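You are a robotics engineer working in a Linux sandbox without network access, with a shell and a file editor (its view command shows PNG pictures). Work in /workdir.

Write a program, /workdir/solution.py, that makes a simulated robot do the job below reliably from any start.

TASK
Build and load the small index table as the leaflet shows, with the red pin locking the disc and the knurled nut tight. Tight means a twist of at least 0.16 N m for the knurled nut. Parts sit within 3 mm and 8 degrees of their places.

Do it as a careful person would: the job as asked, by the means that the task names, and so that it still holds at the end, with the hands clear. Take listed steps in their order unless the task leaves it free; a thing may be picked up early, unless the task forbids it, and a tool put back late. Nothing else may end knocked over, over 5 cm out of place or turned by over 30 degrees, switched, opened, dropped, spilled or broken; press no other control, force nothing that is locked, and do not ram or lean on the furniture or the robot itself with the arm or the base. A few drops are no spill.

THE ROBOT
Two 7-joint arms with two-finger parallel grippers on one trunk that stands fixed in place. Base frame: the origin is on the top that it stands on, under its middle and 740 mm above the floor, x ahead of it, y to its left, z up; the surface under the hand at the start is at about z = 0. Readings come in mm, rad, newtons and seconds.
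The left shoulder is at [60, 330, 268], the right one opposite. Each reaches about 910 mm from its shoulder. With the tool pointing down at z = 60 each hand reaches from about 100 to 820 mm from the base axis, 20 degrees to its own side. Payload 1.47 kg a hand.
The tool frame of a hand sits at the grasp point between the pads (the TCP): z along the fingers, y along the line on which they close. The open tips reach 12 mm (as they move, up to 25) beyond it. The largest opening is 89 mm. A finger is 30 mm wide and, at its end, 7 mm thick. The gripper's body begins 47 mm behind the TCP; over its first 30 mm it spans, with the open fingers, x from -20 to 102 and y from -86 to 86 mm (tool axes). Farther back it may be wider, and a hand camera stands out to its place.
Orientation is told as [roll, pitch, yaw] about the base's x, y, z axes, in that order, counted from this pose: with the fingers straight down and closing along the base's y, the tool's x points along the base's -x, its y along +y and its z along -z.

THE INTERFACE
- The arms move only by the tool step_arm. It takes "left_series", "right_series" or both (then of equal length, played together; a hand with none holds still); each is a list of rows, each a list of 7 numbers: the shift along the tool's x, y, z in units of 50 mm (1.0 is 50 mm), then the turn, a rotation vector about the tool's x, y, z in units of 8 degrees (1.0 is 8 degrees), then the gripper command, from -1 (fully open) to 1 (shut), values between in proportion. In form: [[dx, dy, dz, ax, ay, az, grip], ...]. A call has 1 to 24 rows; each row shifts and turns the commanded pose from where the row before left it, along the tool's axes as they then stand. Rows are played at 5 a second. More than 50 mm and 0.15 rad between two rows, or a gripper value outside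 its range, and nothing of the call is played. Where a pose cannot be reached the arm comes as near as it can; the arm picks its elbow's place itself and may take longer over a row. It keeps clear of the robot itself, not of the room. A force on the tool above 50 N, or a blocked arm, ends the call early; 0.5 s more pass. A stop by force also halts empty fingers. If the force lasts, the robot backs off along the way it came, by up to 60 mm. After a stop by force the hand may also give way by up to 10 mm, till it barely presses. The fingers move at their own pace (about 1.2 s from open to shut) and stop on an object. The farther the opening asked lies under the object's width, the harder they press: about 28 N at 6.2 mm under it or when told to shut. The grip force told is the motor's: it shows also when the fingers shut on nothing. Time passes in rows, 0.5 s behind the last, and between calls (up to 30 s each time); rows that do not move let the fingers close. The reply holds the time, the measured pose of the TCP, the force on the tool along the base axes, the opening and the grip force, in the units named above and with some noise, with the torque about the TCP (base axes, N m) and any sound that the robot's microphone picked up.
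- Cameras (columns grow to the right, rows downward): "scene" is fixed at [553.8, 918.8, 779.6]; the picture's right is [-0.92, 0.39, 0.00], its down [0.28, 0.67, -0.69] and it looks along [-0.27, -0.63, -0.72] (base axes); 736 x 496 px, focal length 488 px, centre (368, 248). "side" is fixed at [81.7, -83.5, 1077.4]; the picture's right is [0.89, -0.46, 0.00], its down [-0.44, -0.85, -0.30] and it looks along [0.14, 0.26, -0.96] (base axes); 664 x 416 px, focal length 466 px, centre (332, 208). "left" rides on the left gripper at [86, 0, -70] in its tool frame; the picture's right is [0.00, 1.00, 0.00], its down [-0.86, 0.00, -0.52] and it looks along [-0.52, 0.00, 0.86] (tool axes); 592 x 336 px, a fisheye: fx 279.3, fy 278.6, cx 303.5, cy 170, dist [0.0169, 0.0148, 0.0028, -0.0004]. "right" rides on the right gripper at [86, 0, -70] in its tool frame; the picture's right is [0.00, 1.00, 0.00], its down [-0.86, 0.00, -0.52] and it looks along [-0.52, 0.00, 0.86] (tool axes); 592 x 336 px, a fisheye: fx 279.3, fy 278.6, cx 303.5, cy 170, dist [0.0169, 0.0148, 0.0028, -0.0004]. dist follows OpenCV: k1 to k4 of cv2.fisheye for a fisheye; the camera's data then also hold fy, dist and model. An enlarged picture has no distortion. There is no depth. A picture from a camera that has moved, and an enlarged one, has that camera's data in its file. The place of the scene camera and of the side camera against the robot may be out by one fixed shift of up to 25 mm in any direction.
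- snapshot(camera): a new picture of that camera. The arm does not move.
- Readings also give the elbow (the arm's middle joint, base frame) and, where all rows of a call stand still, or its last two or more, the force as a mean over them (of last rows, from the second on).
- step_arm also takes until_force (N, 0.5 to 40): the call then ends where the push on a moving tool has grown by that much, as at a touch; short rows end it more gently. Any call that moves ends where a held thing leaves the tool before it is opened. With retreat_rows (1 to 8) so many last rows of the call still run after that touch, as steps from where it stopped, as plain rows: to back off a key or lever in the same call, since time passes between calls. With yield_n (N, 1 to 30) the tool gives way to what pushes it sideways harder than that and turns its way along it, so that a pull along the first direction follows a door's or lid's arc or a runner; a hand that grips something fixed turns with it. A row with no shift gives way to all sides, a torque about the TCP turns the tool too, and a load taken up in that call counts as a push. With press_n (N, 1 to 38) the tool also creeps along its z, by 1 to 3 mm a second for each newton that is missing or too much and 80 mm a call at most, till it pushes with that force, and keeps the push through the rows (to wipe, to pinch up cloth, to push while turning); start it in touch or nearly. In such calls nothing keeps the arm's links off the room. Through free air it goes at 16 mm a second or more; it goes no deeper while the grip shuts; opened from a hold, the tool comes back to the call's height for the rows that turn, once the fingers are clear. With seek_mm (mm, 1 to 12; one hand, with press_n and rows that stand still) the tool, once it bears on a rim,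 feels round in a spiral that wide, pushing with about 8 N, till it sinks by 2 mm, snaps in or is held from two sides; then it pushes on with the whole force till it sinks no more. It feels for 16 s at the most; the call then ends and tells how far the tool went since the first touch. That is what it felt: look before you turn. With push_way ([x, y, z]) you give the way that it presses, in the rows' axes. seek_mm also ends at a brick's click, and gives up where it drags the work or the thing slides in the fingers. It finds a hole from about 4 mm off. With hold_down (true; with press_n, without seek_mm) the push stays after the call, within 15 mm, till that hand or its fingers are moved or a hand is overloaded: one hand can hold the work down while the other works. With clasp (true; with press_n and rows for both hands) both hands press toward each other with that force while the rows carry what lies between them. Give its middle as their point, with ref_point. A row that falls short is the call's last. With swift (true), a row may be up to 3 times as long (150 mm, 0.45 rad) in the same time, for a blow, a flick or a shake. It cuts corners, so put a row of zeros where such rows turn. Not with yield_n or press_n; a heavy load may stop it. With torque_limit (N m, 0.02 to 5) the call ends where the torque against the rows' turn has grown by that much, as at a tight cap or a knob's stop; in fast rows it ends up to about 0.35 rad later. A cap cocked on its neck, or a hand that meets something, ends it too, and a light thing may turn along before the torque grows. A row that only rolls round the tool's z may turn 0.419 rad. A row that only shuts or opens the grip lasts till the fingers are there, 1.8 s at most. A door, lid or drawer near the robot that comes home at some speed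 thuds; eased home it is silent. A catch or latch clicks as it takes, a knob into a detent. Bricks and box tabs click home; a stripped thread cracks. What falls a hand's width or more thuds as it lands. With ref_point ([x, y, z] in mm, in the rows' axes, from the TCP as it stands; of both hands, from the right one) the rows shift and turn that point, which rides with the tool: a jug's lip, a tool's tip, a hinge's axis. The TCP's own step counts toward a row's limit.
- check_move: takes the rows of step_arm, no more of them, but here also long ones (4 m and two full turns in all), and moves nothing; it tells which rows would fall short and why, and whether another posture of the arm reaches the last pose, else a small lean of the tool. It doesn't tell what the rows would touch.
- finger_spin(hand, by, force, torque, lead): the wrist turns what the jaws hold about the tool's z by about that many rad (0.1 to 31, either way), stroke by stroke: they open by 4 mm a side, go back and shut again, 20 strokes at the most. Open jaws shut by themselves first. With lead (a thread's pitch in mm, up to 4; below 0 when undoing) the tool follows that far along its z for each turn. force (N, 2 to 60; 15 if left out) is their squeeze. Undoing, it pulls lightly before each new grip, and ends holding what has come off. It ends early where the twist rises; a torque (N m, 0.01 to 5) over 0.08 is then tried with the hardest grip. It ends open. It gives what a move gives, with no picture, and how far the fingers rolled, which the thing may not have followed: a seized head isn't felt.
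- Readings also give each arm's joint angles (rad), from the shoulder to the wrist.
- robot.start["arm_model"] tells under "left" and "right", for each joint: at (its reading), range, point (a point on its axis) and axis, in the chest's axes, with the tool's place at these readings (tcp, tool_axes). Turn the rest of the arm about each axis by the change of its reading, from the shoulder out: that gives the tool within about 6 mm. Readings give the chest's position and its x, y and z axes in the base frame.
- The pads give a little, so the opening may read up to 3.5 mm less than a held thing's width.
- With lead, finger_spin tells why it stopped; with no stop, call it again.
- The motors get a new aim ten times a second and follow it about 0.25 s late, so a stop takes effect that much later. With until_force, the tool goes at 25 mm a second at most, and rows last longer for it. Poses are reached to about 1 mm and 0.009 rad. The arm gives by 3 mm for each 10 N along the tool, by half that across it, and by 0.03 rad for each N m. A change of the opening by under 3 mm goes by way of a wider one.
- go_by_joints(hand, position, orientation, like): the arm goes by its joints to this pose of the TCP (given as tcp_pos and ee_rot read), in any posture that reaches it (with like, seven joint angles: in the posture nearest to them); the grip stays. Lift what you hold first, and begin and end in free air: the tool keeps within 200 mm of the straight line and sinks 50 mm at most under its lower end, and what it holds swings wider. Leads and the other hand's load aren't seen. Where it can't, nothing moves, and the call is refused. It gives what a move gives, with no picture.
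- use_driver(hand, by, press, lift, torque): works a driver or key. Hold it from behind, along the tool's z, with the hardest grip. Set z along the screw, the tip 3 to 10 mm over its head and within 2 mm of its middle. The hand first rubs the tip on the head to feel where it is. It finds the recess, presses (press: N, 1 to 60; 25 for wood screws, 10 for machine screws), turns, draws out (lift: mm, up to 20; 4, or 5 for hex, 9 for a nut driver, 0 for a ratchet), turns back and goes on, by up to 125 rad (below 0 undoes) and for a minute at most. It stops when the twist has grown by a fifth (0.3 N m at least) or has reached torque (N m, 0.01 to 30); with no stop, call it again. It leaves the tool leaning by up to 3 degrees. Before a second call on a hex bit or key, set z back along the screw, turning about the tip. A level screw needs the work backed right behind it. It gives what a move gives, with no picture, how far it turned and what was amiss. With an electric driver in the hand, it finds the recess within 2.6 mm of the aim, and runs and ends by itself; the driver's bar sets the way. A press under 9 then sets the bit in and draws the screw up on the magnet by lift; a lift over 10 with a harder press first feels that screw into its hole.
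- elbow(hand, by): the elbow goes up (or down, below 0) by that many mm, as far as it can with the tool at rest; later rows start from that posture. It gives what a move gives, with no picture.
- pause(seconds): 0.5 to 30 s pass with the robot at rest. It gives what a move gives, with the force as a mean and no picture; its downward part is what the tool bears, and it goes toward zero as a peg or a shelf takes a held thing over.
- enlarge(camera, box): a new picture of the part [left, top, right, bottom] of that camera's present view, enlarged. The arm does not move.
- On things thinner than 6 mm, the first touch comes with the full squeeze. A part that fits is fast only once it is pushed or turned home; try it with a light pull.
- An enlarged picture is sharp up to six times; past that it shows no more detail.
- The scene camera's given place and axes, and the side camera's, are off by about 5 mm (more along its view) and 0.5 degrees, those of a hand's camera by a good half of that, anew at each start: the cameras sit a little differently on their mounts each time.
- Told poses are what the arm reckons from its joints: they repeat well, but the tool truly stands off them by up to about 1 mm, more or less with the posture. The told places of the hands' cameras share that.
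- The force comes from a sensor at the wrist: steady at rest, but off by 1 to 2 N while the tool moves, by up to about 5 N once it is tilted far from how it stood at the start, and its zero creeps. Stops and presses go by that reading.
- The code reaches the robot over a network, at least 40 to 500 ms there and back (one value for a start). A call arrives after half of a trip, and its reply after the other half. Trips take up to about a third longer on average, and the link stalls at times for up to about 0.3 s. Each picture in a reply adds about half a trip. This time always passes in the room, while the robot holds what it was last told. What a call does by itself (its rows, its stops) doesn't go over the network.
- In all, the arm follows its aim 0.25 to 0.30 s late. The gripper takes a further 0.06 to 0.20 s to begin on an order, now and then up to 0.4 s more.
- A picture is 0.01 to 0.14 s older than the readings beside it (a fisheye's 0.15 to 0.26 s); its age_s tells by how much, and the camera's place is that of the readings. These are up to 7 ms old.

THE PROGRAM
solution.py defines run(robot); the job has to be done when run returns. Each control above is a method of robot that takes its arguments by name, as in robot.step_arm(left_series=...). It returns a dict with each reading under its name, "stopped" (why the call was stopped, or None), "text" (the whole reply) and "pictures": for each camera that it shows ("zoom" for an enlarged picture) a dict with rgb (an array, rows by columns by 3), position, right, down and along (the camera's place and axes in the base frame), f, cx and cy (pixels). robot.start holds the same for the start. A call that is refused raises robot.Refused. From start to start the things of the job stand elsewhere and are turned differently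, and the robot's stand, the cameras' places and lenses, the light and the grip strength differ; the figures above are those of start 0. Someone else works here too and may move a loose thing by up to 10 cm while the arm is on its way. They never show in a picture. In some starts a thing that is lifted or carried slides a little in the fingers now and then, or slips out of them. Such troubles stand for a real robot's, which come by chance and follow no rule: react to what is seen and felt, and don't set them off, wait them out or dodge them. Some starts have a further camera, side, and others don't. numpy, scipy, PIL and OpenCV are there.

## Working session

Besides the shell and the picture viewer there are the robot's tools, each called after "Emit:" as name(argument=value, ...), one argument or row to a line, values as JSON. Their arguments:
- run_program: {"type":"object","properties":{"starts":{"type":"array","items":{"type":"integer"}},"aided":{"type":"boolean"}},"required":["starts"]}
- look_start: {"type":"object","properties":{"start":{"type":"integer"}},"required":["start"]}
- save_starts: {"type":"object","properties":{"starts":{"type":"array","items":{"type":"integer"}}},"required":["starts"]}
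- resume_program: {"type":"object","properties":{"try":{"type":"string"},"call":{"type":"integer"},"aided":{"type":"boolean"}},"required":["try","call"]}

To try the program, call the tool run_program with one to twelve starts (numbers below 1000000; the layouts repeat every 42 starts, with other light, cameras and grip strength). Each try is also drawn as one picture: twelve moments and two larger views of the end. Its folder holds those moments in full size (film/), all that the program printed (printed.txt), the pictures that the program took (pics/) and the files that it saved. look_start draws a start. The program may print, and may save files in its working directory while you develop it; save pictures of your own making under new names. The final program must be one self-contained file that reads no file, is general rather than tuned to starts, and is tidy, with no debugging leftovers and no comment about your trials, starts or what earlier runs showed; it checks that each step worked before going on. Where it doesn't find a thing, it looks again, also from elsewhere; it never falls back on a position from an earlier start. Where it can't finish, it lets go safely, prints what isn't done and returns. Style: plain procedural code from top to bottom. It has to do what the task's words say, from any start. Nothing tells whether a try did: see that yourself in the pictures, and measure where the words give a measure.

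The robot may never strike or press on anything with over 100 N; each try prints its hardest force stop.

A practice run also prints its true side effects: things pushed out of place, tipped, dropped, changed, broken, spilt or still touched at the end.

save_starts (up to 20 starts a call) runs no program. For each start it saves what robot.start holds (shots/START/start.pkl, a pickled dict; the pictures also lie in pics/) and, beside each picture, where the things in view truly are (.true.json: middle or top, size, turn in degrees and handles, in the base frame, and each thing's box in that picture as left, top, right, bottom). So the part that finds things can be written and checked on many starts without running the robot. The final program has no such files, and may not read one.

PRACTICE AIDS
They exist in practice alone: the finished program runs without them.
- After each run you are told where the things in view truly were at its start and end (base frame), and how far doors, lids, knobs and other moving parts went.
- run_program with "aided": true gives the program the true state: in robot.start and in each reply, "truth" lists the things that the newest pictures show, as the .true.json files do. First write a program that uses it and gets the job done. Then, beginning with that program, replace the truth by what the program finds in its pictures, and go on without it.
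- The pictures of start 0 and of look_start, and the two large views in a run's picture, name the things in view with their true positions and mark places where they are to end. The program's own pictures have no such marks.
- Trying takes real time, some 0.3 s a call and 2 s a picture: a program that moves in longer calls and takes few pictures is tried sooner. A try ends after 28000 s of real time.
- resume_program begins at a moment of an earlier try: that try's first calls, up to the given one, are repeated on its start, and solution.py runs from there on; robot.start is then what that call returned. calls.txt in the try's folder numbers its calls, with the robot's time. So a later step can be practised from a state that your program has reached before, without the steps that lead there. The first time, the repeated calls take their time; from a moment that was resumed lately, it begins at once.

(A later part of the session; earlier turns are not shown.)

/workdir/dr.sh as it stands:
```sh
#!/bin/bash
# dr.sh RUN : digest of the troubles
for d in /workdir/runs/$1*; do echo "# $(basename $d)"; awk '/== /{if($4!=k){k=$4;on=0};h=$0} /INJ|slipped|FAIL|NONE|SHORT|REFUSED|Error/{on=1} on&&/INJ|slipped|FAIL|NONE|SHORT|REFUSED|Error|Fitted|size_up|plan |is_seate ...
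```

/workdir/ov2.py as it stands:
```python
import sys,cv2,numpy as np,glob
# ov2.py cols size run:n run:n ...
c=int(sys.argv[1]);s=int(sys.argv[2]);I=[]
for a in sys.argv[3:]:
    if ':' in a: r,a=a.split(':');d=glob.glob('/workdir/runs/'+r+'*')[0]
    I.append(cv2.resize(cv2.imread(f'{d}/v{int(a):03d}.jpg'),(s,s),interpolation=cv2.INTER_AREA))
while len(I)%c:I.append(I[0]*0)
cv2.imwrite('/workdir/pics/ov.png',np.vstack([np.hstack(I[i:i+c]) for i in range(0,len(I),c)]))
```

Emit:
run_program(
  starts=[85,87,88,89,90,93,94,97,98,101,102,103],
)

```text
start 85: the program ran to its end; ended at 1267 s after 645 calls; force stops 0; side effects: none; picture: runs/024_start85/film.png
truly, at the start (base frame, mm): index table base middle [219.0, 79.0, 66.0], turned -92.0 degrees; thrust bearing middle [174.0, 395.0, 7.0], turned -28.0 degrees; spindle spacer middle [66.0, 475.0, 8.0], turned 103.0 degrees; lock block middle [320.0, 582.0, 10.0], turned -141.0 degrees; lock bush middle [247.0, 613.0, 11.0], turned 129.0 degrees; index disc middle [385.0, 365.0, 11.0], turned -86.0 degrees; hub cover middle [427.0, 526.0, 5.0], turned 152.0 degrees; nest block middle [281.0, -103.0, 7.0], turned 149.0 degrees; test piece middle [355.0, 245.0, 11.0], turned 89.0 degrees; nest block middle [467.0, -101.0, 7.0], turned -169.0 degrees; test piece middle [375.0, -75.0, 11.0], turned -31.0 degrees; nest block middle [379.0, 109.0, 7.0], turned -32.0 degrees; test piece middle [394.0, -177.0, 11.0], turned 101.0 degrees; nest block middle [447.0, 33.0, 7.0], turned 88.0 degrees; test piece middle [352.0, 19.0, 11.0], turned 149.0 degrees; sensor arm middle [549.0, -124.0, 13.0], turned -42.0 degrees
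truly, at the end (base frame, mm): index table base middle [219.0, 79.0, 66.0], turned -92.0 degrees; thrust bearing middle [220.0, 99.0, 22.0], turned -90.0 degrees; spindle spacer middle [430.0, 190.0, 13.0], turned -30.0 degrees; lock block middle [168.0, 51.0, 25.0], turned 88.0 degrees; lock bush middle [168.0, 52.0, 32.0], turned -129.0 degrees; index disc middle [385.0, 365.0, 11.0], turned -86.0 degrees; hub cover middle [427.0, 526.0, 5.0], turned 152.0 degrees; nest block middle [281.0, -103.0, 7.0], turned 149.0 degrees; test piece middle [355.0, 245.0, 11.0], turned 89.0 degrees; nest block middle [467.0, -101.0, 7.0], turned -169.0 degrees; test piece middle [375.0, -75.0, 11.0], turned -31.0 degrees; nest block middle [379.0, 109.0, 7.0], turned -32.0 degrees; test piece middle [394.0, -177.0, 11.0], turned 101.0 degrees; nest block middle [447.0, 33.0, 7.0], turned 88.0 degrees; test piece middle [352.0, 19.0, 11.0], turned 149.0 degrees; sensor arm middle [549.0, -124.0, 13.0], turned -42.0 degrees
done 3 tries 23 real 1949

start 87: the program ran to its end; ended at 1967 s after 916 calls; force stops 0; side effects: none; picture: runs/024_start87/film.png
truly, at the start (base frame, mm): index table base middle [209.0, -34.0, 66.0], turned 72.0 degrees; thrust bearing middle [356.0, -55.0, 7.0], turned 169.0 degrees; spindle spacer middle [430.0, -119.0, 8.0], turned -5.0 degrees; lock block middle [396.0, 361.0, 10.0], turned -165.0 degrees; lock bush middle [347.0, 104.0, 11.0], turned -73.0 degrees; index disc middle [386.0, 226.0, 11.0], turned -92.0 degrees; hub cover middle [214.0, 393.0, 5.0], turned -20.0 degrees; nest block middle [172.0, -298.0, 7.0], turned 63.0 degrees; test piece middle [422.0, 51.0, 11.0], turned -108.0 degrees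; nest block middle [539.0, -310.0, 7.0], turned -25.0 degrees; test piece middle [243.0, -243.0, 11.0], turned 0.0 degrees; nest block middle [314.0, -207.0, 7.0], turned -156.0 degrees; test piece middle [376.0, -128.0, 11.0], turned -52.0 degrees; nest block middle [314.0, -299.0, 7.0], turned -131.0 degrees; test piece middle [521.0, -418.0, 11.0], turned 152.0 degrees; sensor arm middle [396.0, -246.0, 13.0], turned -89.0 degrees
truly, at the end (base frame, mm): index table base middle [209.0, -33.0, 66.0], turned 72.0 degrees; thrust bearing middle [203.0, -53.0, 22.0], turned 177.0 degrees; spindle spacer middle [203.0, -53.0, 37.0], turned -142.0 degrees; lock block middle [265.0, -20.0, 25.0], turned -108.0 degrees; lock bush middle [265.0, -19.0, 32.0], turned -86.0 degrees; index disc middle [203.0, -53.0, 56.0], turned 164.0 degrees; hub cover middle [204.0, -53.0, 72.0], turned -83.0 degrees; nest block middle [172.0, -298.0, 7.0], turned 63.0 degrees; test piece middle [422.0, 51.0, 11.0], turned -108.0 degrees; nest block middle [539.0, -310.0, 7.0], turned -25.0 degrees; test piece middle [243.0, -243.0, 11.0], turned 0.0 degrees; nest block middle [415.0, 160.0, 7.0], turned 30.0 degrees; test piece middle [380.0, -133.0, 11.0], turned -53.0 degrees; nest block middle [314.0, -299.0, 7.0], turned -131.0 degrees; test piece middle [521.0, -418.0, 11.0], turned 152.0 degrees; sensor arm middle [396.0, -246.0, 13.0], turned -89.0 degrees
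done 8 tries 40 real 3269

start 88: the program ran to its end; ended at 2410 s after 1061 calls; force stops 0; side effects: none; picture: runs/024_start88/film.png
truly, at the start (base frame, mm): index table base middle [234.0, 103.0, 66.0], turned 23.0 degrees; thrust bearing middle [65.0, 449.0, 7.0], turned -36.0 degrees; spindle spacer middle [488.0, 499.0, 8.0], turned 11.0 degrees; lock block middle [154.0, 395.0, 10.0], turned 3.0 degrees; lock bush middle [276.0, 405.0, 11.0], turned -104.0 degrees; index disc middle [390.0, 351.0, 11.0], turned 179.0 degrees; hub cover middle [253.0, 291.0, 5.0], turned -120.0 degrees; nest block middle [60.0, -120.0, 7.0], turned 107.0 degrees; test piece middle [381.0, -56.0, 11.0], turned -112.0 degrees; nest block middle [286.0, -83.0, 7.0], turned -8.0 degrees; test piece middle [554.0, -129.0, 11.0], turned 125.0 degrees; nest block middle [436.0, -15.0, 7.0], turned -2.0 degrees; test piece middle [428.0, 227.0, 11.0], turned -15.0 degrees; nest block middle [358.0, -128.0, 7.0], turned -17.0 degrees; test piece middle [451.0, -105.0, 11.0], turned -136.0 degrees; sensor arm middle [428.0, 55.0, 13.0], turned -26.0 degrees
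truly, at the end (base frame, mm): index table base middle [234.0, 103.0, 66.0], turned 23.0 degrees; thrust bearing middle [216.0, 95.0, 22.0], turned 101.0 degrees; spindle spacer middle [215.0, 94.0, 37.0], turned -150.0 degrees; lock block middle [280.0, 69.0, 25.0], turned -67.0 degrees; lock bush middle [280.0, 69.0, 32.0], turned -5.0 degrees; index disc middle [215.0, 94.0, 56.0], turned -156.0 degrees; hub cover middle [215.0, 95.0, 72.0], turned 178.0 degrees; nest block middle [164.0, 72.0, 60.0], turned 114.0 degrees; test piece middle [194.0, 146.0, 71.0], turned -155.0 degrees; nest block middle [267.0, 117.0, 59.0], turned -66.0 degrees; test piece middle [239.0, 43.0, 71.0], turned -156.0 degrees; nest block middle [193.0, 146.0, 60.0], turned 25.0 degrees; test piece middle [267.0, 118.0, 71.0], turned 114.0 degrees; nest block middle [239.0, 43.0, 59.0], turned 24.0 degrees; test piece middle [165.0, 72.0, 71.0], turned -66.0 degrees; sensor arm middle [293.0, 128.0, 117.0], turned 23.0 degrees
done 18 tries 35 real 4085

start 89: the program ran to its end; ended at 2921 s after 1390 calls; force stops 0; side effects: none; picture: runs/024_start89/film.png
truly, at the start (base frame, mm): index table base middle [263.0, 457.0, 66.0], turned -95.0 degrees; thrust bearing middle [393.0, 559.0, 7.0], turned 65.0 degrees; spindle spacer middle [494.0, 870.0, 8.0], turned -36.0 degrees; lock block middle [385.0, 853.0, 10.0], turned -133.0 degrees; lock bush middle [126.0, 891.0, 11.0], turned 163.0 degrees; index disc middle [342.0, 700.0, 11.0], turned -80.0 degrees; hub cover middle [178.0, 826.0, 5.0], turned 163.0 degrees; nest block middle [84.0, 130.0, 7.0], turned 101.0 degrees; test piece middle [202.0, 106.0, 11.0], turned -32.0 degrees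; nest block middle [346.0, 299.0, 7.0], turned 179.0 degrees; test piece middle [115.0, 527.0, 11.0], turned 162.0 degrees; nest block middle [194.0, 242.0, 7.0], turned 20.0 degrees; test piece middle [115.0, 205.0, 11.0], turned -44.0 degrees; nest block middle [29.0, 437.0, 7.0], turned -179.0 degrees; test piece middle [328.0, 120.0, 11.0], turned 179.0 degrees; sensor arm middle [423.0, 415.0, 13.0], turned -85.0 degrees
truly, at the end (base frame, mm): index table base middle [263.0, 457.0, 66.0], turned -95.0 degrees; thrust bearing middle [265.0, 477.0, 22.0], turned 60.0 degrees; spindle spacer middle [265.0, 477.0, 37.0], turned 123.0 degrees; lock block middle [211.0, 433.0, 25.0], turned -5.0 degrees; lock bush middle [210.0, 433.0, 32.0], turned -133.0 degrees; index disc middle [265.0, 477.0, 56.0], turned -96.0 degrees; hub cover middle [265.0, 477.0, 72.0], turned -84.0 degrees; nest block middle [209.0, 483.0, 59.0], turned 84.0 degrees; test piece middle [208.0, 483.0, 71.0], turned 84.0 degrees; nest block middle [259.0, 422.0, 59.0], turned 174.0 degrees; test piece middle [259.0, 422.0, 71.0], turned 174.0 degrees; nest block middle [320.0, 471.0, 60.0], turned 85.0 degrees; test piece middle [321.0, 471.0, 71.0], turned 85.0 degrees; nest block middle [270.0, 532.0, 60.0], turned 174.0 degrees; test piece middle [270.0, 532.0, 71.0], turned 174.0 degrees; sensor arm middle [257.0, 393.0, 117.0], turned -95.0 degrees
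done 17 tries 48 real 5180

start 90: the program ran to its end; ended at 1279 s after 569 calls; force stops 0; side effects: none; picture: runs/024_start90/film.png
truly, at the start (base frame, mm): index table base middle [305.0, 105.0, 66.0], turned -90.0 degrees; thrust bearing middle [186.0, 310.0, 7.0], turned -13.0 degrees; spindle spacer middle [421.0, 106.0, 8.0], turned -69.0 degrees; lock block middle [471.0, 198.0, 10.0], turned 20.0 degrees; lock bush middle [304.0, 460.0, 11.0], turned -94.0 degrees; index disc middle [379.0, 334.0, 11.0], turned -83.0 degrees; hub cover middle [317.0, 548.0, 5.0], turned 7.0 degrees; nest block middle [128.0, 79.0, 7.0], turned -84.0 degrees; test piece middle [357.0, -217.0, 11.0], turned 161.0 degrees; nest block middle [359.0, -285.0, 7.0], turned 120.0 degrees; test piece middle [300.0, -221.0, 11.0], turned 35.0 degrees; nest block middle [170.0, -176.0, 7.0], turned 110.0 degrees; test piece middle [254.0, -78.0, 11.0], turned 123.0 degrees; nest block middle [136.0, 3.0, 7.0], turned -151.0 degrees; test piece middle [346.0, -55.0, 11.0], turned 19.0 degrees; sensor arm middle [640.0, -207.0, 13.0], turned -170.0 degrees
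truly, at the end (base frame, mm): index table base middle [305.0, 105.0, 66.0], turned -90.0 degrees; thrust bearing middle [305.0, 125.0, 22.0], turned -25.0 degrees; spindle spacer middle [421.0, 106.0, 8.0], turned -69.0 degrees; lock block middle [255.0, 76.0, 25.0], turned 0.0 degrees; lock bush middle [523.0, 28.0, 13.0], turned -153.0 degrees; index disc middle [379.0, 334.0, 11.0], turned -83.0 degrees; hub cover middle [317.0, 548.0, 5.0], turned 7.0 degrees; nest block middle [128.0, 79.0, 7.0], turned -84.0 degrees; test piece middle [357.0, -217.0, 11.0], turned 161.0 degrees; nest block middle [359.0, -285.0, 7.0], turned 120.0 degrees; test piece middle [300.0, -221.0, 11.0], turned 35.0 degrees; nest block middle [170.0, -176.0, 7.0], turned 110.0 degrees; test piece middle [254.0, -78.0, 11.0], turned 123.0 degrees; nest block middle [135.0, 2.0, 7.0], turned -152.0 degrees; test piece middle [346.0, -55.0, 11.0], turned 19.0 degrees; sensor arm middle [640.0, -207.0, 13.0], turned -170.0 degrees
done 2 tries 24 real 2123

start 93: the program ran to its end; ended at 2617 s after 1342 calls; force stops 0; side effects: none; picture: runs/024_start93/film.png
truly, at the start (base frame, mm): index table base middle [321.0, -88.0, 66.0], turned -87.0 degrees; thrust bearing middle [244.0, 388.0, 7.0], turned 3.0 degrees; spindle spacer middle [227.0, 209.0, 8.0], turned -10.0 degrees; lock block middle [93.0, 40.0, 10.0], turned 50.0 degrees; lock bush middle [111.0, -12.0, 11.0], turned -38.0 degrees; index disc middle [381.0, 145.0, 11.0], turned -85.0 degrees; hub cover middle [507.0, 303.0, 5.0], turned -36.0 degrees; nest block middle [228.0, -271.0, 7.0], turned 75.0 degrees; test piece middle [180.0, -63.0, 11.0], turned -9.0 degrees; nest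 block middle [433.0, -256.0, 7.0], turned -123.0 degrees; test piece middle [545.0, -319.0, 11.0], turned -144.0 degrees; nest block middle [469.0, -56.0, 7.0], turned 85.0 degrees; test piece middle [289.0, -377.0, 11.0], turned -114.0 degrees; nest block middle [345.0, -263.0, 7.0], turned 152.0 degrees; test piece middle [53.0, -245.0, 11.0], turned 69.0 degrees; sensor arm middle [380.0, -441.0, 13.0], turned 150.0 degrees
truly, at the end (base frame, mm): index table base middle [321.0, -88.0, 66.0], turned -87.0 degrees; thrust bearing middle [320.0, -69.0, 22.0], turned -48.0 degrees; spindle spacer middle [320.0, -69.0, 37.0], turned -79.0 degrees; lock block middle [274.0, -120.0, 25.0], turned 3.0 degrees; lock bush middle [273.0, -120.0, 32.0], turned 40.0 degrees; index disc middle [320.0, -68.0, 56.0], turned 93.0 degrees; hub cover middle [320.0, -68.0, 72.0], turned -122.0 degrees; nest block middle [264.0, -71.0, 59.0], turned -87.0 degrees; test piece middle [323.0, -125.0, 71.0], turned -177.0 degrees; nest block middle [317.0, -13.0, 60.0], turned 4.0 degrees; test piece middle [376.0, -64.0, 71.0], turned -87.0 degrees; nest block middle [376.0, -65.0, 60.0], turned -87.0 degrees; test piece middle [264.0, -72.0, 71.0], turned -87.0 degrees; nest block middle [323.0, -125.0, 59.0], turned -177.0 degrees; test piece middle [317.0, -12.0, 71.0], turned -177.0 degrees; sensor arm middle [325.0, -152.0, 117.0], turned -87.0 degrees
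done 18 tries 46 real 4278

start 94: the program ran to its end; ended at 1988 s after 989 calls; force stops 0; side effects: none; picture: runs/024_start94/film.png
truly, at the start (base frame, mm): index table base middle [286.0, 231.0, 66.0], turned 179.0 degrees; thrust bearing middle [135.0, 425.0, 7.0], turned -151.0 degrees; spindle spacer middle [110.0, 525.0, 8.0], turned 94.0 degrees; lock block middle [348.0, 632.0, 10.0], turned -75.0 degrees; lock bush middle [458.0, 177.0, 11.0], turned -177.0 degrees; index disc middle [400.0, 449.0, 11.0], turned -77.0 degrees; hub cover middle [308.0, 705.0, 5.0], turned 80.0 degrees; nest block middle [237.0, -7.0, 7.0], turned -12.0 degrees; test piece middle [429.0, 234.0, 11.0], turned 99.0 degrees; nest block middle [148.0, -47.0, 7.0], turned -41.0 degrees; test piece middle [427.0, 106.0, 11.0], turned 53.0 degrees; nest block middle [282.0, -87.0, 7.0], turned -155.0 degrees; test piece middle [362.0, -150.0, 11.0], turned -168.0 degrees; nest block middle [620.0, -117.0, 7.0], turned -125.0 degrees; test piece middle [538.0, -44.0, 11.0], turned -140.0 degrees; sensor arm middle [380.0, 23.0, 13.0], turned 16.0 degrees
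truly, at the end (base frame, mm): index table base middle [286.0, 231.0, 66.0], turned 179.0 degrees; thrust bearing middle [306.0, 230.0, 22.0], turned 43.0 degrees; spindle spacer middle [307.0, 231.0, 37.0], turned 159.0 degrees; lock block middle [258.0, 281.0, 25.0], turned -91.0 degrees; lock bush middle [258.0, 281.0, 32.0], turned 46.0 degrees; index disc middle [306.0, 231.0, 56.0], turned 89.0 degrees; hub cover middle [306.0, 230.0, 72.0], turned -171.0 degrees; nest block middle [251.0, 231.0, 59.0], turned -91.0 degrees; test piece middle [251.0, 231.0, 71.0], turned -91.0 degrees; nest block middle [363.0, 229.0, 60.0], turned 89.0 degrees; test piece middle [306.0, 174.0, 71.0], turned 179.0 degrees; nest block middle [306.0, 174.0, 60.0], turned 179.0 degrees; test piece middle [306.0, 286.0, 71.0], turned -1.0 degrees; nest block middle [307.0, 286.0, 60.0], turned 179.0 degrees; test piece middle [363.0, 229.0, 71.0], turned -91.0 degrees; sensor arm middle [222.0, 233.0, 117.0], turned 179.0 degrees
done 18 tries 33 real 3606

start 97: the program ran to its end; ended at 2214 s after 1013 calls; force stops 0; side effects: none; picture: runs/024_start97/film.png
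truly, at the start (base frame, mm): index table base middle [361.0, -12.0, 66.0], turned 11.0 degrees; thrust bearing middle [445.0, 340.0, 7.0], turned -45.0 degrees; spindle spacer middle [122.0, -27.0, 8.0], turned -94.0 degrees; lock block middle [321.0, 391.0, 10.0], turned -146.0 degrees; lock bush middle [220.0, 327.0, 11.0], turned 106.0 degrees; index disc middle [380.0, 207.0, 11.0], turned -92.0 degrees; hub cover middle [63.0, 123.0, 5.0], turned -84.0 degrees; nest block middle [61.0, -227.0, 7.0], turned -156.0 degrees; test piece middle [475.0, -370.0, 11.0], turned 31.0 degrees; nest block middle [185.0, 40.0, 7.0], turned -16.0 degrees; test piece middle [262.0, -293.0, 11.0], turned -28.0 degrees; nest block middle [361.0, -153.0, 7.0], turned -88.0 degrees; test piece middle [411.0, -165.0, 11.0], turned 120.0 degrees; nest block middle [99.0, -90.0, 7.0], turned -27.0 degrees; test piece middle [382.0, -224.0, 11.0], turned 162.0 degrees; sensor arm middle [348.0, -371.0, 13.0], turned -148.0 degrees
truly, at the end (base frame, mm): index table base middle [361.0, -12.0, 66.0], turned 11.0 degrees; thrust bearing middle [342.0, -16.0, 22.0], turned 116.0 degrees; spindle spacer middle [342.0, -16.0, 37.0], turned -29.0 degrees; lock block middle [400.0, -54.0, 25.0], turned 101.0 degrees; lock bush middle [400.0, -54.0, 32.0], turned 180.0 degrees; index disc middle [342.0, -16.0, 56.0], turned -77.0 degrees; hub cover middle [342.0, -15.0, 72.0], turned -120.0 degrees; nest block middle [355.0, -70.0, 60.0], turned -168.0 degrees; test piece middle [355.0, -70.0, 71.0], turned 12.0 degrees; nest block middle [329.0, 39.0, 60.0], turned 13.0 degrees; test piece middle [287.0, -27.0, 71.0], turned 103.0 degrees; nest block middle [397.0, -3.0, 59.0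], turned 103.0 degrees; test piece middle [397.0, -3.0, 71.0], turned -77.0 degrees; nest block middle [287.0, -28.0, 60.0], turned -77.0 degrees; test piece middle [329.0, 40.0, 71.0], turned -167.0 degrees; sensor arm middle [424.0, 1.0, 117.0], turned 11.0 degrees
done 18 tries 35 real 3912

start 98: the program ran to its end; ended at 3231 s after 2281 calls; force stops 0; side effects: none; picture: runs/024_start98/film.png
truly, at the start (base frame, mm): index table base middle [305.0, -95.0, 66.0], turned -90.0 degrees; thrust bearing middle [203.0, 66.0, 7.0], turned -104.0 degrees; spindle spacer middle [219.0, 285.0, 8.0], turned -121.0 degrees; lock block middle [348.0, 286.0, 10.0], turned -42.0 degrees; lock bush middle [455.0, 295.0, 11.0], turned 19.0 degrees; index disc middle [370.0, 141.0, 11.0], turned 167.0 degrees; hub cover middle [133.0, 242.0, 5.0], turned -63.0 degrees; nest block middle [364.0, -268.0, 7.0], turned 68.0 degrees; test piece middle [440.0, -286.0, 11.0], turned 124.0 degrees; nest block middle [176.0, -151.0, 7.0], turned 58.0 degrees; test piece middle [352.0, -470.0, 11.0], turned -84.0 degrees; nest block middle [159.0, -372.0, 7.0], turned 105.0 degrees; test piece middle [536.0, -263.0, 11.0], turned 111.0 degrees; nest block middle [596.0, -382.0, 7.0], turned 128.0 degrees; test piece middle [214.0, -413.0, 11.0], turned 76.0 degrees; sensor arm middle [78.0, -127.0, 13.0], turned -89.0 degrees
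truly, at the end (base frame, mm): index table base middle [305.0, -95.0, 66.0], turned -90.0 degrees; thrust bearing middle [305.0, -74.0, 22.0], turned 167.0 degrees; spindle spacer middle [305.0, -75.0, 37.0], turned 125.0 degrees; lock block middle [256.0, -125.0, 25.0], turned -180.0 degrees; lock bush middle [256.0, -125.0, 32.0], turned 56.0 degrees; index disc middle [305.0, -75.0, 56.0], turned 91.0 degrees; hub cover middle [305.0, -75.0, 72.0], turned -48.0 degrees; nest block middle [362.0, -74.0, 59.0], turned 91.0 degrees; test piece middle [65.0, -265.0, 9.0], turned -54.0 degrees; nest block middle [307.0, -131.0, 59.0], turned -178.0 degrees; test piece middle [305.0, -19.0, 71.0], turned 2.0 degrees; nest block middle [304.0, -19.0, 60.0], turned -179.0 degrees; test piece middle [307.0, -131.0, 71.0], turned -179.0 degrees; nest block middle [249.0, -76.0, 60.0], turned 91.0 degrees; test piece middle [362.0, -74.0, 71.0], turned 90.0 degrees; sensor arm middle [78.0, -127.0, 13.0], turned -89.0 degrees
done 15 tries 49 real 6335

start 101: the program ran to its end; ended at 2759 s after 1357 calls; force stops 0; side effects: none; picture: runs/024_start101/film.png
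truly, at the start (base frame, mm): index table base middle [340.0, -144.0, 66.0], turned -93.0 degrees; thrust bearing middle [460.0, -229.0, 7.0], turned 176.0 degrees; spindle spacer middle [326.0, 344.0, 8.0], turned -27.0 degrees; lock block middle [421.0, 280.0, 10.0], turned -70.0 degrees; lock bush middle [175.0, 174.0, 11.0], turned 24.0 degrees; index disc middle [332.0, 90.0, 11.0], turned -96.0 degrees; hub cover middle [207.0, 358.0, 5.0], turned -14.0 degrees; nest block middle [149.0, -280.0, 7.0], turned 5.0 degrees; test piece middle [372.0, -294.0, 11.0], turned -122.0 degrees; nest block middle [570.0, -463.0, 7.0], turned -22.0 degrees; test piece middle [314.0, -531.0, 11.0], turned 119.0 degrees; nest block middle [230.0, -330.0, 7.0], turned -82.0 degrees; test piece middle [141.0, -131.0, 11.0], turned -85.0 degrees; nest block middle [376.0, -474.0, 7.0], turned -115.0 degrees; test piece middle [483.0, -298.0, 11.0], turned -84.0 degrees; sensor arm middle [585.0, -376.0, 13.0], turned 48.0 degrees
truly, at the end (base frame, mm): index table base middle [340.0, -144.0, 66.0], turned -93.0 degrees; thrust bearing middle [341.0, -124.0, 22.0], turned 83.0 degrees; spindle spacer middle [341.0, -124.0, 37.0], turned -113.0 degrees; lock block middle [288.0, -171.0, 25.0], turned 87.0 degrees; lock bush middle [288.0, -171.0, 32.0], turned -36.0 degrees; index disc middle [341.0, -124.0, 56.0], turned 86.0 degrees; hub cover middle [341.0, -124.0, 72.0], turned -60.0 degrees; nest block middle [397.0, -127.0, 60.0], turned -94.0 degrees; test piece middle [286.0, -120.0, 71.0], turned -94.0 degrees; nest block middle [285.0, -120.0, 59.0], turned -94.0 degrees; test piece middle [345.0, -68.0, 71.0], turned -3.0 degrees; nest block middle [338.0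, -180.0, 59.0], turned -4.0 degrees; test piece middle [244.0, -7.0, 11.0], turned 111.0 degrees; nest block middle [345.0, -68.0, 60.0], turned -4.0 degrees; test piece middle [337.0, -181.0, 71.0], turned 176.0 degrees; sensor arm middle [585.0, -376.0, 13.0], turned 48.0 degrees
done 15 tries 42 real 4903

start 102: the program ran to its end; ended at 2520 s after 1333 calls; force stops 0; side effects: none; picture: runs/024_start102/film.png
truly, at the start (base frame, mm): index table base middle [280.0, 251.0, 66.0], turned 1.0 degrees; thrust bearing middle [279.0, 395.0, 7.0], turned 156.0 degrees; spindle spacer middle [30.0, 436.0, 8.0], turned -168.0 degrees; lock block middle [326.0, 700.0, 10.0], turned 49.0 degrees; lock bush middle [217.0, 457.0, 11.0], turned 15.0 degrees; index disc middle [92.0, 695.0, 11.0], turned 86.0 degrees; hub cover middle [257.0, 710.0, 5.0], turned 43.0 degrees; nest block middle [592.0, 11.0, 7.0], turned 101.0 degrees; test piece middle [96.0, -69.0, 11.0], turned 109.0 degrees; nest block middle [51.0, 112.0, 7.0], turned 0.0 degrees; test piece middle [202.0, -82.0, 11.0], turned 54.0 degrees; nest block middle [167.0, 402.0, 7.0], turned -98.0 degrees; test piece middle [222.0, 47.0, 11.0], turned 101.0 degrees; nest block middle [52.0, 201.0, 7.0], turned -120.0 degrees; test piece middle [400.0, 71.0, 11.0], turned -169.0 degrees; sensor arm middle [312.0, -90.0, 13.0], turned 179.0 degrees
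truly, at the end (base frame, mm): index table base middle [280.0, 251.0, 66.0], turned 1.0 degrees; thrust bearing middle [261.0, 251.0, 22.0], turned -148.0 degrees; spindle spacer middle [260.0, 251.0, 37.0], turned -22.0 degrees; lock block middle [311.0, 203.0, 25.0], turned -89.0 degrees; lock bush middle [311.0, 203.0, 32.0], turned 113.0 degrees; index disc middle [260.0, 251.0, 56.0], turned -87.0 degrees; hub cover middle [260.0, 251.0, 72.0], turned 1.0 degrees; nest block middle [263.0, 195.0, 59.0], turned -178.0 degrees; test piece middle [264.0, 194.0, 71.0], turned 2.0 degrees; nest block middle [205.0, 248.0, 60.0], turned -87.0 degrees; test piece middle [205.0, 248.0, 71.0], turned -88.0 degrees; nest block middle [316.0, 254.0, 59.0], turned -86.0 degrees; test piece middle [257.0, 308.0, 71.0], turned 3.0 degrees; nest block middle [258.0, 307.0, 60.0], turned -177.0 degrees; test piece middle [316.0, 253.0, 71.0], turned -86.0 degrees; sensor arm middle [344.0, 252.0, 117.0], turned 1.0 degrees
done 18 tries 45 real 4754

start 103: the program ran to its end; ended at 3465 s after 1407 calls; force stops 0; side effects: none; picture: runs/024_start103/film.png
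truly, at the start (base frame, mm): index table base middle [252.0, 182.0, 66.0], turned -83.0 degrees; thrust bearing middle [70.0, 90.0, 7.0], turned 171.0 degrees; spindle spacer middle [138.0, 403.0, 8.0], turned -90.0 degrees; lock block middle [25.0, 432.0, 10.0], turned -179.0 degrees; lock bush middle [405.0, 311.0, 11.0], turned 49.0 degrees; index disc middle [326.0, 434.0, 11.0], turned -178.0 degrees; hub cover middle [261.0, 682.0, 5.0], turned -7.0 degrees; nest block middle [399.0, 207.0, 7.0], turned -146.0 degrees; test piece middle [370.0, -22.0, 11.0], turned 65.0 degrees; nest block middle [165.0, -90.0, 7.0], turned -61.0 degrees; test piece middle [125.0, 36.0, 11.0], turned -146.0 degrees; nest block middle [332.0, -217.0, 7.0], turned 112.0 degrees; test piece middle [228.0, -27.0, 11.0], turned 165.0 degrees; nest block middle [300.0, -134.0, 7.0], turned 38.0 degrees; test piece middle [156.0, -151.0, 11.0], turned 142.0 degrees; sensor arm middle [304.0, -9.0, 13.0], turned 92.0 degrees
truly, at the end (base frame, mm): index table base middle [252.0, 182.0, 66.0], turned -83.0 degrees; thrust bearing middle [249.0, 202.0, 22.0], turned -167.0 degrees; spindle spacer middle [138.0, 403.0, 8.0], turned -90.0 degrees; lock block middle [206.0, 147.0, 25.0], turned 7.0 degrees; lock bush middle [394.0, 278.0, 11.0], turned 84.0 degrees; index disc middle [326.0, 434.0, 11.0], turned -178.0 degrees; hub cover middle [261.0, 682.0, 5.0], turned -7.0 degrees; nest block middle [399.0, 207.0, 7.0], turned -146.0 degrees; test piece middle [370.0, -22.0, 11.0], turned 65.0 degrees; nest block middle [165.0, -90.0, 7.0], turned -61.0 degrees; test piece middle [125.0, 36.0, 11.0], turned -146.0 degrees; nest block middle [332.0, -217.0, 7.0], turned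 112.0 degrees; test piece middle [228.0, -27.0, 11.0], turned 165.0 degrees; nest block middle [300.0, -134.0, 7.0], turned 38.0 degrees; test piece middle [156.0, -151.0, 11.0], turned 142.0 degrees; sensor arm middle [304.0, -9.0, 13.0], turned 92.0 degrees
done 2 tries 25 real 7410
```

```bash
cd /workdir; N=16 ./dr.sh 024_start85 | cut -c1-130; A=150 N=18 ./dr.sh 024_start90 | cut -c1-130;  A=120 N=24 ./dr.sh 024_start103 | cut -c1-130
```

```text
# 024_start85
155 DROP spacer [276 186 137]
173 size_up v018 spacer 0.93 [269.7 207.9 14.2] lean 90
175 plan spacer [270 208 14] lean 90 left relay w=16 -12 0 price=5.2 to lean 90
198 size_up v023 spacer 0.93 [429.3 188.9 14.4] lean 90
201 plan spacer [429 189 14] lean 90 left relay w=28 0 0 price=2.0 to lean 90
223 size_up v028 spacer 0.96 [429.9 190.8 13.5] lean 91
225 plan spacer [430 191 13] lean 91 left relay w=28 0 0 price=2.7 to lean 91
249 size_up v033 spacer 0.97 [430.4 191.1 13.5] lean 90
251 plan spacer [430 191 13] lean 90 left relay w=28 0 0 price=1.5 to lean 90
273 size_up v038 spacer 0.95 [430.2 190.4 13.7] lean 91
275 plan spacer [430 190 14] lean 91 left relay w=28 0 0 price=2.8 to lean 91
303 size_up v043 spacer 0.98 [431.1 191.9 13.5] lean 90
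305 plan spacer [431 192 14] lean 90 left relay w=28 0 0 price=2.6 to lean 90
327 size_up v048 spacer 0.93 [429.9 190.3 13.5] lean 91
328 plan spacer [430 190 14] lean 91 left relay w=28 0 0 price=2.1 to lean 91
350 size_up v053 spacer 0.98 [430 190.2 13.7] lean 91
# 024_start90
156 size_up v021 bearing 0.88 [186.7 312.7 6.5] lean 2
158 plan bearing [187 313 7] left w=42 -22 -22 price=5.8
180 is_seated v024 0.99
180 Fitted: thrust bearing
194 DROP bush [227 92 97]
215 size_up v032 bush 0.94 [171.9 33.3 9.7] lean 76
220 plan bush [172 33 10] lean 76 left relay w=21 45 -30 price=15.0 to lean 1
230 MOVE SHORT left [427 -74 57 254 0 -30] [443 -69 73 179 0 40] [1.24 0.12 -0.02 2.44 3.06 0.12 -3.06] None
233 REFUSED go_by_joints it found no way there; nothing moved
236 MOVE SHORT left [427 -74 57 254 0 -30] [413 -49 187 242 0 -25] [3.06 -1.28 -1.45 1.56 2.29 -1.6 -1.37] None
237 MOVE SHORT left [298 -69 63 174 -0 45] [413 -49 190 241 0 -25] [3.06 -1.17 -1.57 1.54 2.4 -1.54 -1.47] None
254 size_up v037 bush 0.00 [317.1 25.1 3.7] lean 104
254 FAIL size_up
269 size_up v044 bush 0.55 [526.5 29.2 -5.2] lean 10
269 FAIL size_up
280 size_up v047 bush 0.65 [531.1 29.2 13.8] lean 111
280 FAIL size_up
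300 size_up v055 bush 0.97 [522.5 29.3 13.3] lean 38
# 024_start103
134 plan block [354 595 10] left w=26 0 0 price=3.8
158 is_seated v019 0.69
158 Fitted: lock block
250 plan bush [405 311 11] left w=21 0 0 price=3.2
309 plan bush [404 312 11] left w=21 0 0 price=3.7
369 plan bush [404 312 11] left w=21 0 0 price=3.7
430 plan bush [403 314 11] left w=21 0 0 price=4.0
492 plan bush [402 315 11] left w=21 0 0 price=4.4
551 plan bush [402 316 11] left w=21 0 0 price=5.7
612 plan bush [401 317 11] left w=21 0 0 price=5.8
673 plan bush [401 317 11] left w=21 0 0 price=6.2
683 MOVE SHORT left [271 -59 108 321 0 0] [310 -27 83 293 0 0] [0.53 -0.27 -0.06 2.8 -0.04 0.61 2 ] stopped in row 9 (left hand): 
699 size_up v132 bush 0.73 [389.1 282.5 12.3] lean 16
699 FAIL size_up
715 size_up v139 bush 0.98 [388.1 279.5 11.3] lean 1
717 plan bush [388 280 11] left w=21 0 0 price=6.2
776 plan bush [388 279 11] left w=21 0 0 price=6.7
835 plan bush [388 280 11] left w=21 0 0 price=6.7
895 plan bush [387 280 11] left w=21 0 0 price=6.7
955 plan bush [388 280 11] left w=21 0 0 price=7.0
1016 plan bush [388 279 11] left w=21 0 0 price=7.4
1080 plan bush [389 280 11] right w=21 0 0 price=8.1
1147 plan bush [390 279 11] right w=21 0 0 price=7.7
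1214 plan bush [391 279 11] right w=21 0 0 price=7.7
```

```bash
cd /workdir; awk -F'[][ ]' '$2>=140 && $2<=215' runs/024_start103/log.txt | grep -v "stop: stopped" | sed -E 's/ +/ /g' | cut -c1-150 | head -36; A=300 N=8 ./dr.sh 024_start90 | cut -c1-130;  python3 ov2.py 4 400 024_start103:19 21 22 24 024_start90:55 024_start85:18 23 28
```

```text
[141 306s] grip [0.62 0.55 0.8 ] [-0. -0. -0.24] w 26.1
[146 316s] held v016 0.71 [-0.38 -0.06 0.31] [-0. -0.79 -0.09] w 26.1
[146 316s] measure_seat v016 base 0.97 [-0.13 -0.16 0.32] [ 0. -0. 0.08]
[148 320s] sink to 15 left 15.1 xy [-1.06 0.46] F [0.4 0. 0.3]
[149 323s] sink to -2 left 7.4 xy [-0.76 0.26] F [0. 0. 1.1]
[150 323s] held v017 0.67 [-0. -0. 0.01] [ 0. 0. -0.01] w 26.1
[151 326s] step_arm it sank and bears again, or is held from two sides | since the first touch: [0.7, 0.4, -7.8] [205.1, 155.6, 50.1]
[152 328s] sink to -2 left -0.7 xy [0.44 0.26] F [-0.5 0.4 3.4]
[153 328s] held v018 0.64 [0. 0.04 0. ] [-0. 0. 0.02] w 26.1
[158 333s] is_seated v019 block 0.69 [ 0.21 -0.26 1.87] [-0.94 0.07 -0.33]
[158 333s] PRINT Fitted: lock block
[158 333s] == 1 thrust bearing
[163 346s] plan bearing [68. 91. 7.] left relay=False w=42 pick [237. -86. 101. 22.] c=2.1 drop [231. -32. 69. 22.] c=0.0 price=6.7 held=[-2.9 30.7]
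[167 358s] take v020 bearing 0.98 [ 0.73 -0.12 -0.16] [-0. 0. -0.]
[169 363s] sink to 0 left -1.0 xy [ 2.38 -0.12] F [0.2 0.1 0.4]
[171 365s] grip [ 1.8 0.31 -0.11] [ 0. -0. 0.08] w 41.5
[176 373s] held v021 1.00 [-0.01 0.03 -0.03] [ 0. -0.01 -0. ] w 41.5
[176 373s] measure_seat v021 base 0.92 [0.44 0.28 0.01] [-0. -0. 0.]
[178 377s] sink to 83 left 83.9 xy [-0.35 0.13] F [ 0.6 0. -0.8]
[181 390s] sink to -2 left -0.1 xy [ 0.05 -0.47] F [ 0.3 -0.3 0.3]
[186 394s] is_seated v022 bearing 1.00 [-0.34 -0.01 -0.77] [-0.02 -0.04 -0. ]
[186 394s] PRINT Fitted: thrust bearing
[186 394s] == 2 lock bush
[188 394s] plan bush [404. 311. 11.] left relay=False w=21 pick [345. -3. 228. 0.] c=0.0 drop [234. -52. 58. -0.] c=1.1 price=2.8 held=[ 0. 40.7]
[192 403s] take v023 bush 1.00 [ 0.01 -0.25 0.05] [-0. 0. 0.]
[194 408s] sink to 0 left 0.2 xy [ 0.11 -0.51] F [ 0.3 -0.4 0. ]
[196 410s] grip [0.27 0.37 0.12] [ 0. 0. -0.02] w 20.9
[201 420s] held v024 0.98 [-0.02 -0. -0.02] [ 0. -0. -0.] w 20.9
[201 420s] measure_seat v024 block 0.69 [ 0.13 0.86 -0.02] [ 0. 0. -0.07]
[203 424s] sink to 21.5 left 21.8 xy [-0.07 0.2 ] F [ 0.9 -0.5 -0.2]
[204 428s] sink to -2 left 14.6 xy [ 0.33 -0.4 ] F [ 0.8 -0.1 0.5]
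[205 428s] held v025 0.98 [0. 0. 0.03] [-0. 0. 0.] w 20.9
[206 445s] step_arm None | since the first touch: [-2.0, 0.0, 0.0] [204.4, 146.4, 75.9]
[207 446s] sink to -2 left 14.5 xy [-1.58 -0.3 ] F [ 1.2 -0.5 0.7]
[208 446s] held v026 0.97 [0. 0.01 0.02] [-0. 0. -0.] w 20.9
[212 450s] held v027 0.97 [-0.02 0.02 -0.03] [ 0. -0. 0.] w 20.9
# 024_start90
300 size_up v055 bush 0.97 [522.5 29.3 13.3] lean 38
300 plan bush [523 29 13] lean 38 NONE
314 size_up v061 bush 0.98 [522.3 29 13.5] lean 39
314 plan bush [522 29 14] lean 39 NONE
328 size_up v067 bush 0.97 [522.7 29.2 13.5] lean 38
328 plan bush [523 29 13] lean 38 NONE
341 size_up v072 bush 0.96 [522.1 28.6 14.2] lean 38
341 plan bush [522 29 14] lean 38 NONE
```

View /workdir/pics/ov.png

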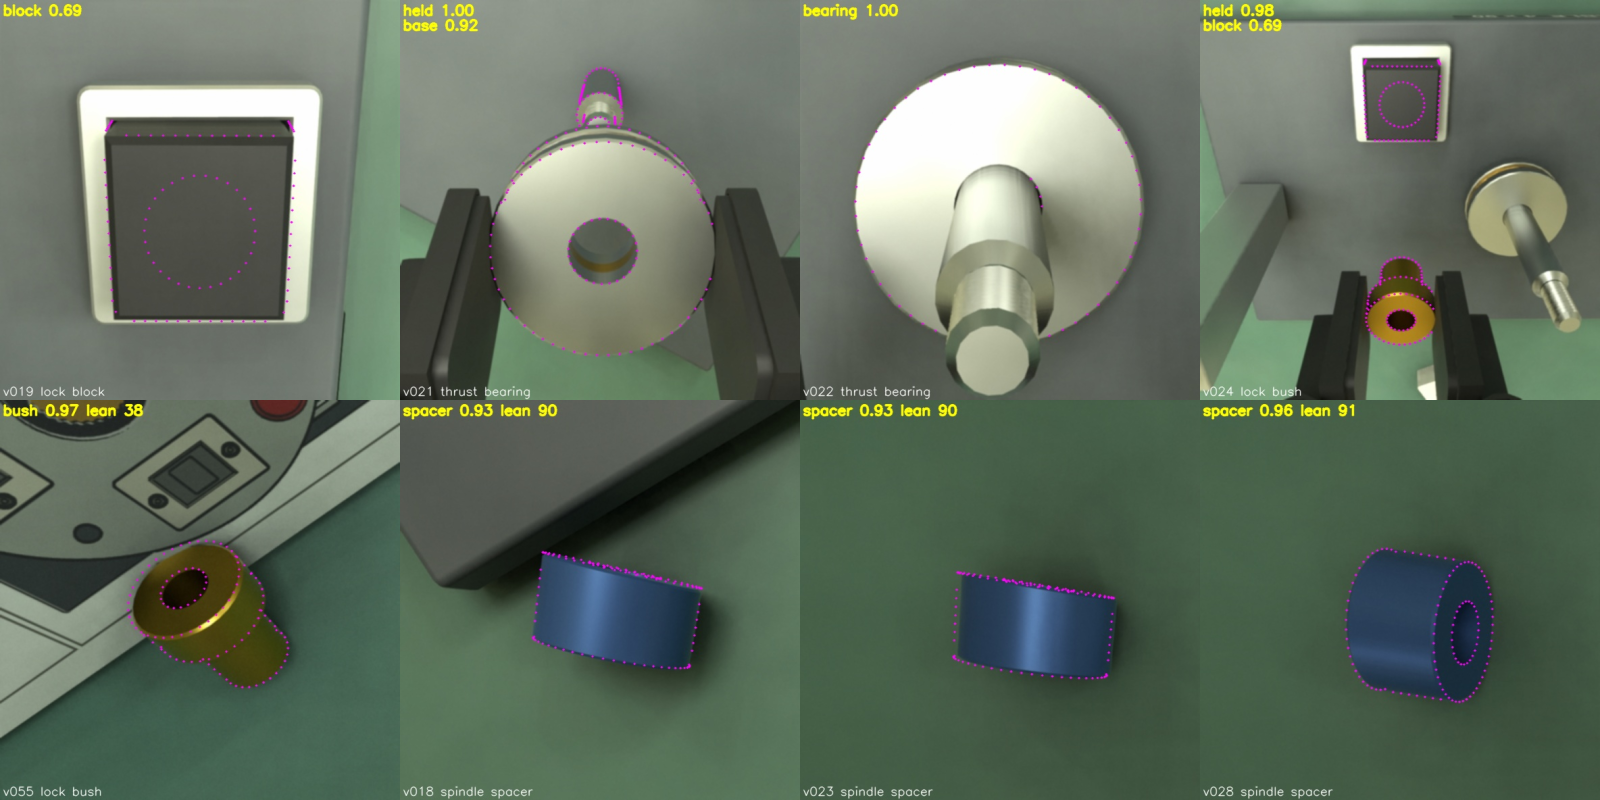

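```bash
cd /workdir; f(){ ./dr.sh $1 | cut -c1-125 | sed -e 's/\[[-0-9. ]*\] stopped in row.*/STOP/'; }; A=560 N=16 f 024_start87; A=1020 N=16 f 024_start89; A=830 N=200 f 024_start98 | awk '/test piece 3/{on=1} on' | head -20;  A=800 N=200 f 024_start101 | awk '/test piece 3/{on=1} on' | head -20
```

```text
# 024_start87
916 END done 8
# 024_start89
1025 size_up v222 sensor 0.87 [223.7 448.9 63.1] lean 96
1025 plan sensor [224 449 63] lean 96 NONE
1044 size_up v230 sensor 0.81 [205.1 445.5 64.6] lean 96
1044 FAIL size_up
1055 size_up v233 sensor 0.79 [217.4 443.9 78.1] lean 150
1055 FAIL size_up
1066 size_up v236 sensor 0.73 [235.1 448.5 85.1] lean 175
1066 FAIL size_up
1084 size_up v244 sensor 0.77 [242 447 67.9] lean 31
1084 FAIL size_up
1095 size_up v247 sensor 0.87 [223.9 448.8 62.9] lean 97
1095 plan sensor [224 449 63] lean 97 NONE
1114 size_up v255 sensor 0.73 [208.4 449.9 64.4] lean 164
1114 FAIL size_up
1132 size_up v263 sensor 0.80 [233.9 447.7 61.6] lean 169
1132 FAIL size_up
990 Fitted: test piece 3
1028 plan piece [65 -264 11] lean 96 NONE
1051 size_up v171 piece 0.90 [65.3 -263.7 11.6] lean 95
1094 plan piece [65 -264 12] lean 95 NONE
1118 size_up v178 piece 0.90 [65.5 -263.6 12.2] lean 95
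1162 plan piece [65 -264 12] lean 95 NONE
1186 size_up v185 piece 0.92 [65.5 -263.5 12.4] lean 96
1227 plan piece [66 -264 12] lean 96 NONE
1251 size_up v192 piece 0.92 [65.4 -263.7 12.1] lean 95
1297 plan piece [65 -264 12] lean 95 NONE
1321 size_up v199 piece 0.93 [65.4 -263.6 11.5] lean 95
1364 plan piece [65 -264 12] lean 95 NONE
1388 size_up v206 piece 0.92 [65.1 -263.7 11.5] lean 95
1429 plan piece [65 -264 11] lean 95 NONE
1457 size_up v214 piece 0.95 [65.1 -263.9 11 ] lean 96
1488 plan piece [65 -264 11] lean 96 NONE
1516 size_up v221 piece 0.89 [65.6 -263.6 11.4] lean 93
1557 plan piece [66 -264 11] lean 93 NONE
1581 size_up v228 piece 0.89 [65.5 -263.6 12.1] lean 95
1622 plan piece [66 -264 12] lean 95 NONE
```

```bash
cd /workdir; f(){ ./dr.sh $1 | cut -c1-125 | sed -e 's/\[[-0-9. ]*\] stopped in row.*/STOP/'; }; awk '/== 8 /{on=1} on' runs/024_start87/log.txt | grep -v "stop: stopped" | sed -E 's/ +/ /g' | cut -c1-150 | sed -n '1,3p;16,34p'; A=900 N=8 f 024_start89;  A=940 N=7 f 024_start98; A=800 N=300 f 024_start101 | awk '/Fitted: test piece 3/{on=1;n=0} {l[NR]=$0} END{for(i=NR-42;i<=NR-28;i++)print l[i]}'
```

```text
[615 1445s] == 8 nest block 1
[620 1460s] plan nest [ 316. -208. 7.] right relay=True w=50 pick [284. 26. 269. 0.] c=0.0 drop [605. 54. 66. 0.] c=0.0 price=1.4 held=[ 0. 25.1] to [
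[624 1470s] take v099 nest 1.00 [-0.82 0.01 0.43] [-0. -0. -0.01]
[656 1543s] plan nest [415. 160. 6.] right relay=True w=50 pick [605. 54. 66. 0.] c=0.0 drop [605. 54. 66. 0.] c=0.0 price=0.0 held=[-0. 25.1] to [415
[659 1546s] take v101 nest 1.00 [ 1.02 -0.54 0.43] [ 0. 0. -0.09]
[661 1551s] sink to 0 left 0.4 xy [ 0.39 -0. ] F [ 0.4 0.2 -0.5]
[663 1553s] grip [-1.07 0.58 0.29] [-0. -0.01 -0.01] w 50.0
[666 1558s] sink to 12 left 11.8 xy [-0.34 0.03] F [ 0.5 0.4 -0.5]
[667 1562s] sink to -4 left 0.4 xy [0.46 0.23] F [0.5 0.4 0.6]
[669 1566s] == 8 nest block 1
[670 1566s] plan nest [415. 160. 7.] right relay=True w=50 pick [605. 54. 66. 0.] c=0.0 drop [605. 54. 66. 0.] c=0.0 price=0.0 held=[ 0. 25.1] to [415
[673 1568s] take v102 nest 1.00 [ 0.42 -0.78 0.53] [ 0. 0. -0.09]
[675 1574s] sink to 0 left -0.1 xy [-0.3 -0.21] F [ 0.3 0.4 -0.2]
[677 1576s] grip [-0.88 0.61 -0.16] [-0. -0.01 -0.34] w 50.0
[680 1581s] sink to 12 left 11.9 xy [0.24 0.16] F [ 0.4 0.3 -0.3]
[681 1585s] sink to -4 left 0.4 xy [ 0.44 -0.14] F [0.8 0. 0.5]
[683 1588s] == 8 nest block 1
[684 1588s] plan nest [415. 160. 6.] right relay=True w=50 pick [605. 54. 66. 0.] c=0.0 drop [605. 54. 66. 0.] c=0.0 price=0.0 held=[-0. 25.1] to [415
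[687 1591s] take v103 nest 1.00 [ 0.56 -0.49 0.27] [ 0. 0. -0.23]
[689 1596s] sink to 0 left -0.1 xy [0.37 0.01] F [ 0.5 0.3 -0.1]
[691 1598s] grip [-1. 0.61 -0.01] [-0. -0. -0.25] w 50.0
[694 1603s] sink to 12 left 12.3 xy [-0.12 0.16] F [ 0.4 0.4 -0.3]
# 024_start89
908 size_up v176 sensor 0.89 [223.8 448.9 63.3] lean 97
908 plan sensor [224 449 63] lean 97 NONE
927 size_up v184 sensor 0.89 [223.7 448.8 62.2] lean 93
927 plan sensor [224 449 62] lean 93 NONE
946 size_up v192 sensor 0.71 [210.3 450.6 66.9] lean 13
946 FAIL size_up
957 size_up v195 sensor 0.91 [223.6 448.7 62.3] lean 93
957 plan sensor [224 449 62] lean 93 NONE
# 024_start98
968 plan piece [65 -264 11] lean 96 NONE
970 plan piece [352 -469 11] right w=16 0 0 price=0.0
990 is_seated v164 1.00
990 Fitted: test piece 3
1028 plan piece [65 -264 11] lean 96 NONE
1051 size_up v171 piece 0.90 [65.3 -263.7 11.6] lean 95
1094 plan piece [65 -264 12] lean 95 NONE
852 plan piece [333 -235 20] lean 160 right relay w=25.4 -32 54 price=11.6 to lean 91
855 FAIL take
874 size_up v166 piece 0.00 [364.7 -228.2 1.6] lean 168
874 FAIL size_up
892 size_up v174 piece 0.00 [365.6 -227.8 2.8] lean 174
892 FAIL size_up
903 size_up v177 piece 0.74 [338.7 -233.1 30.3] lean 107
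905 plan piece [339 -233 30] lean 107 right relay w=22 -32 0 price=14.0 to lean 91
908 FAIL take
927 size_up v186 piece 0.00 [367.1 -227.2 3.7] lean 179
927 FAIL size_up
945 size_up v194 piece 0.66 [372 -224.9 13.7] lean 177
947 plan piece [372 -225 14] lean 177 right relay w=25.4 68 -24 price=9.1 to lean 91
956 FAIL take
968 size_up v198 piece 0.65 [371.3 -225.3 27 ] lean 1
```

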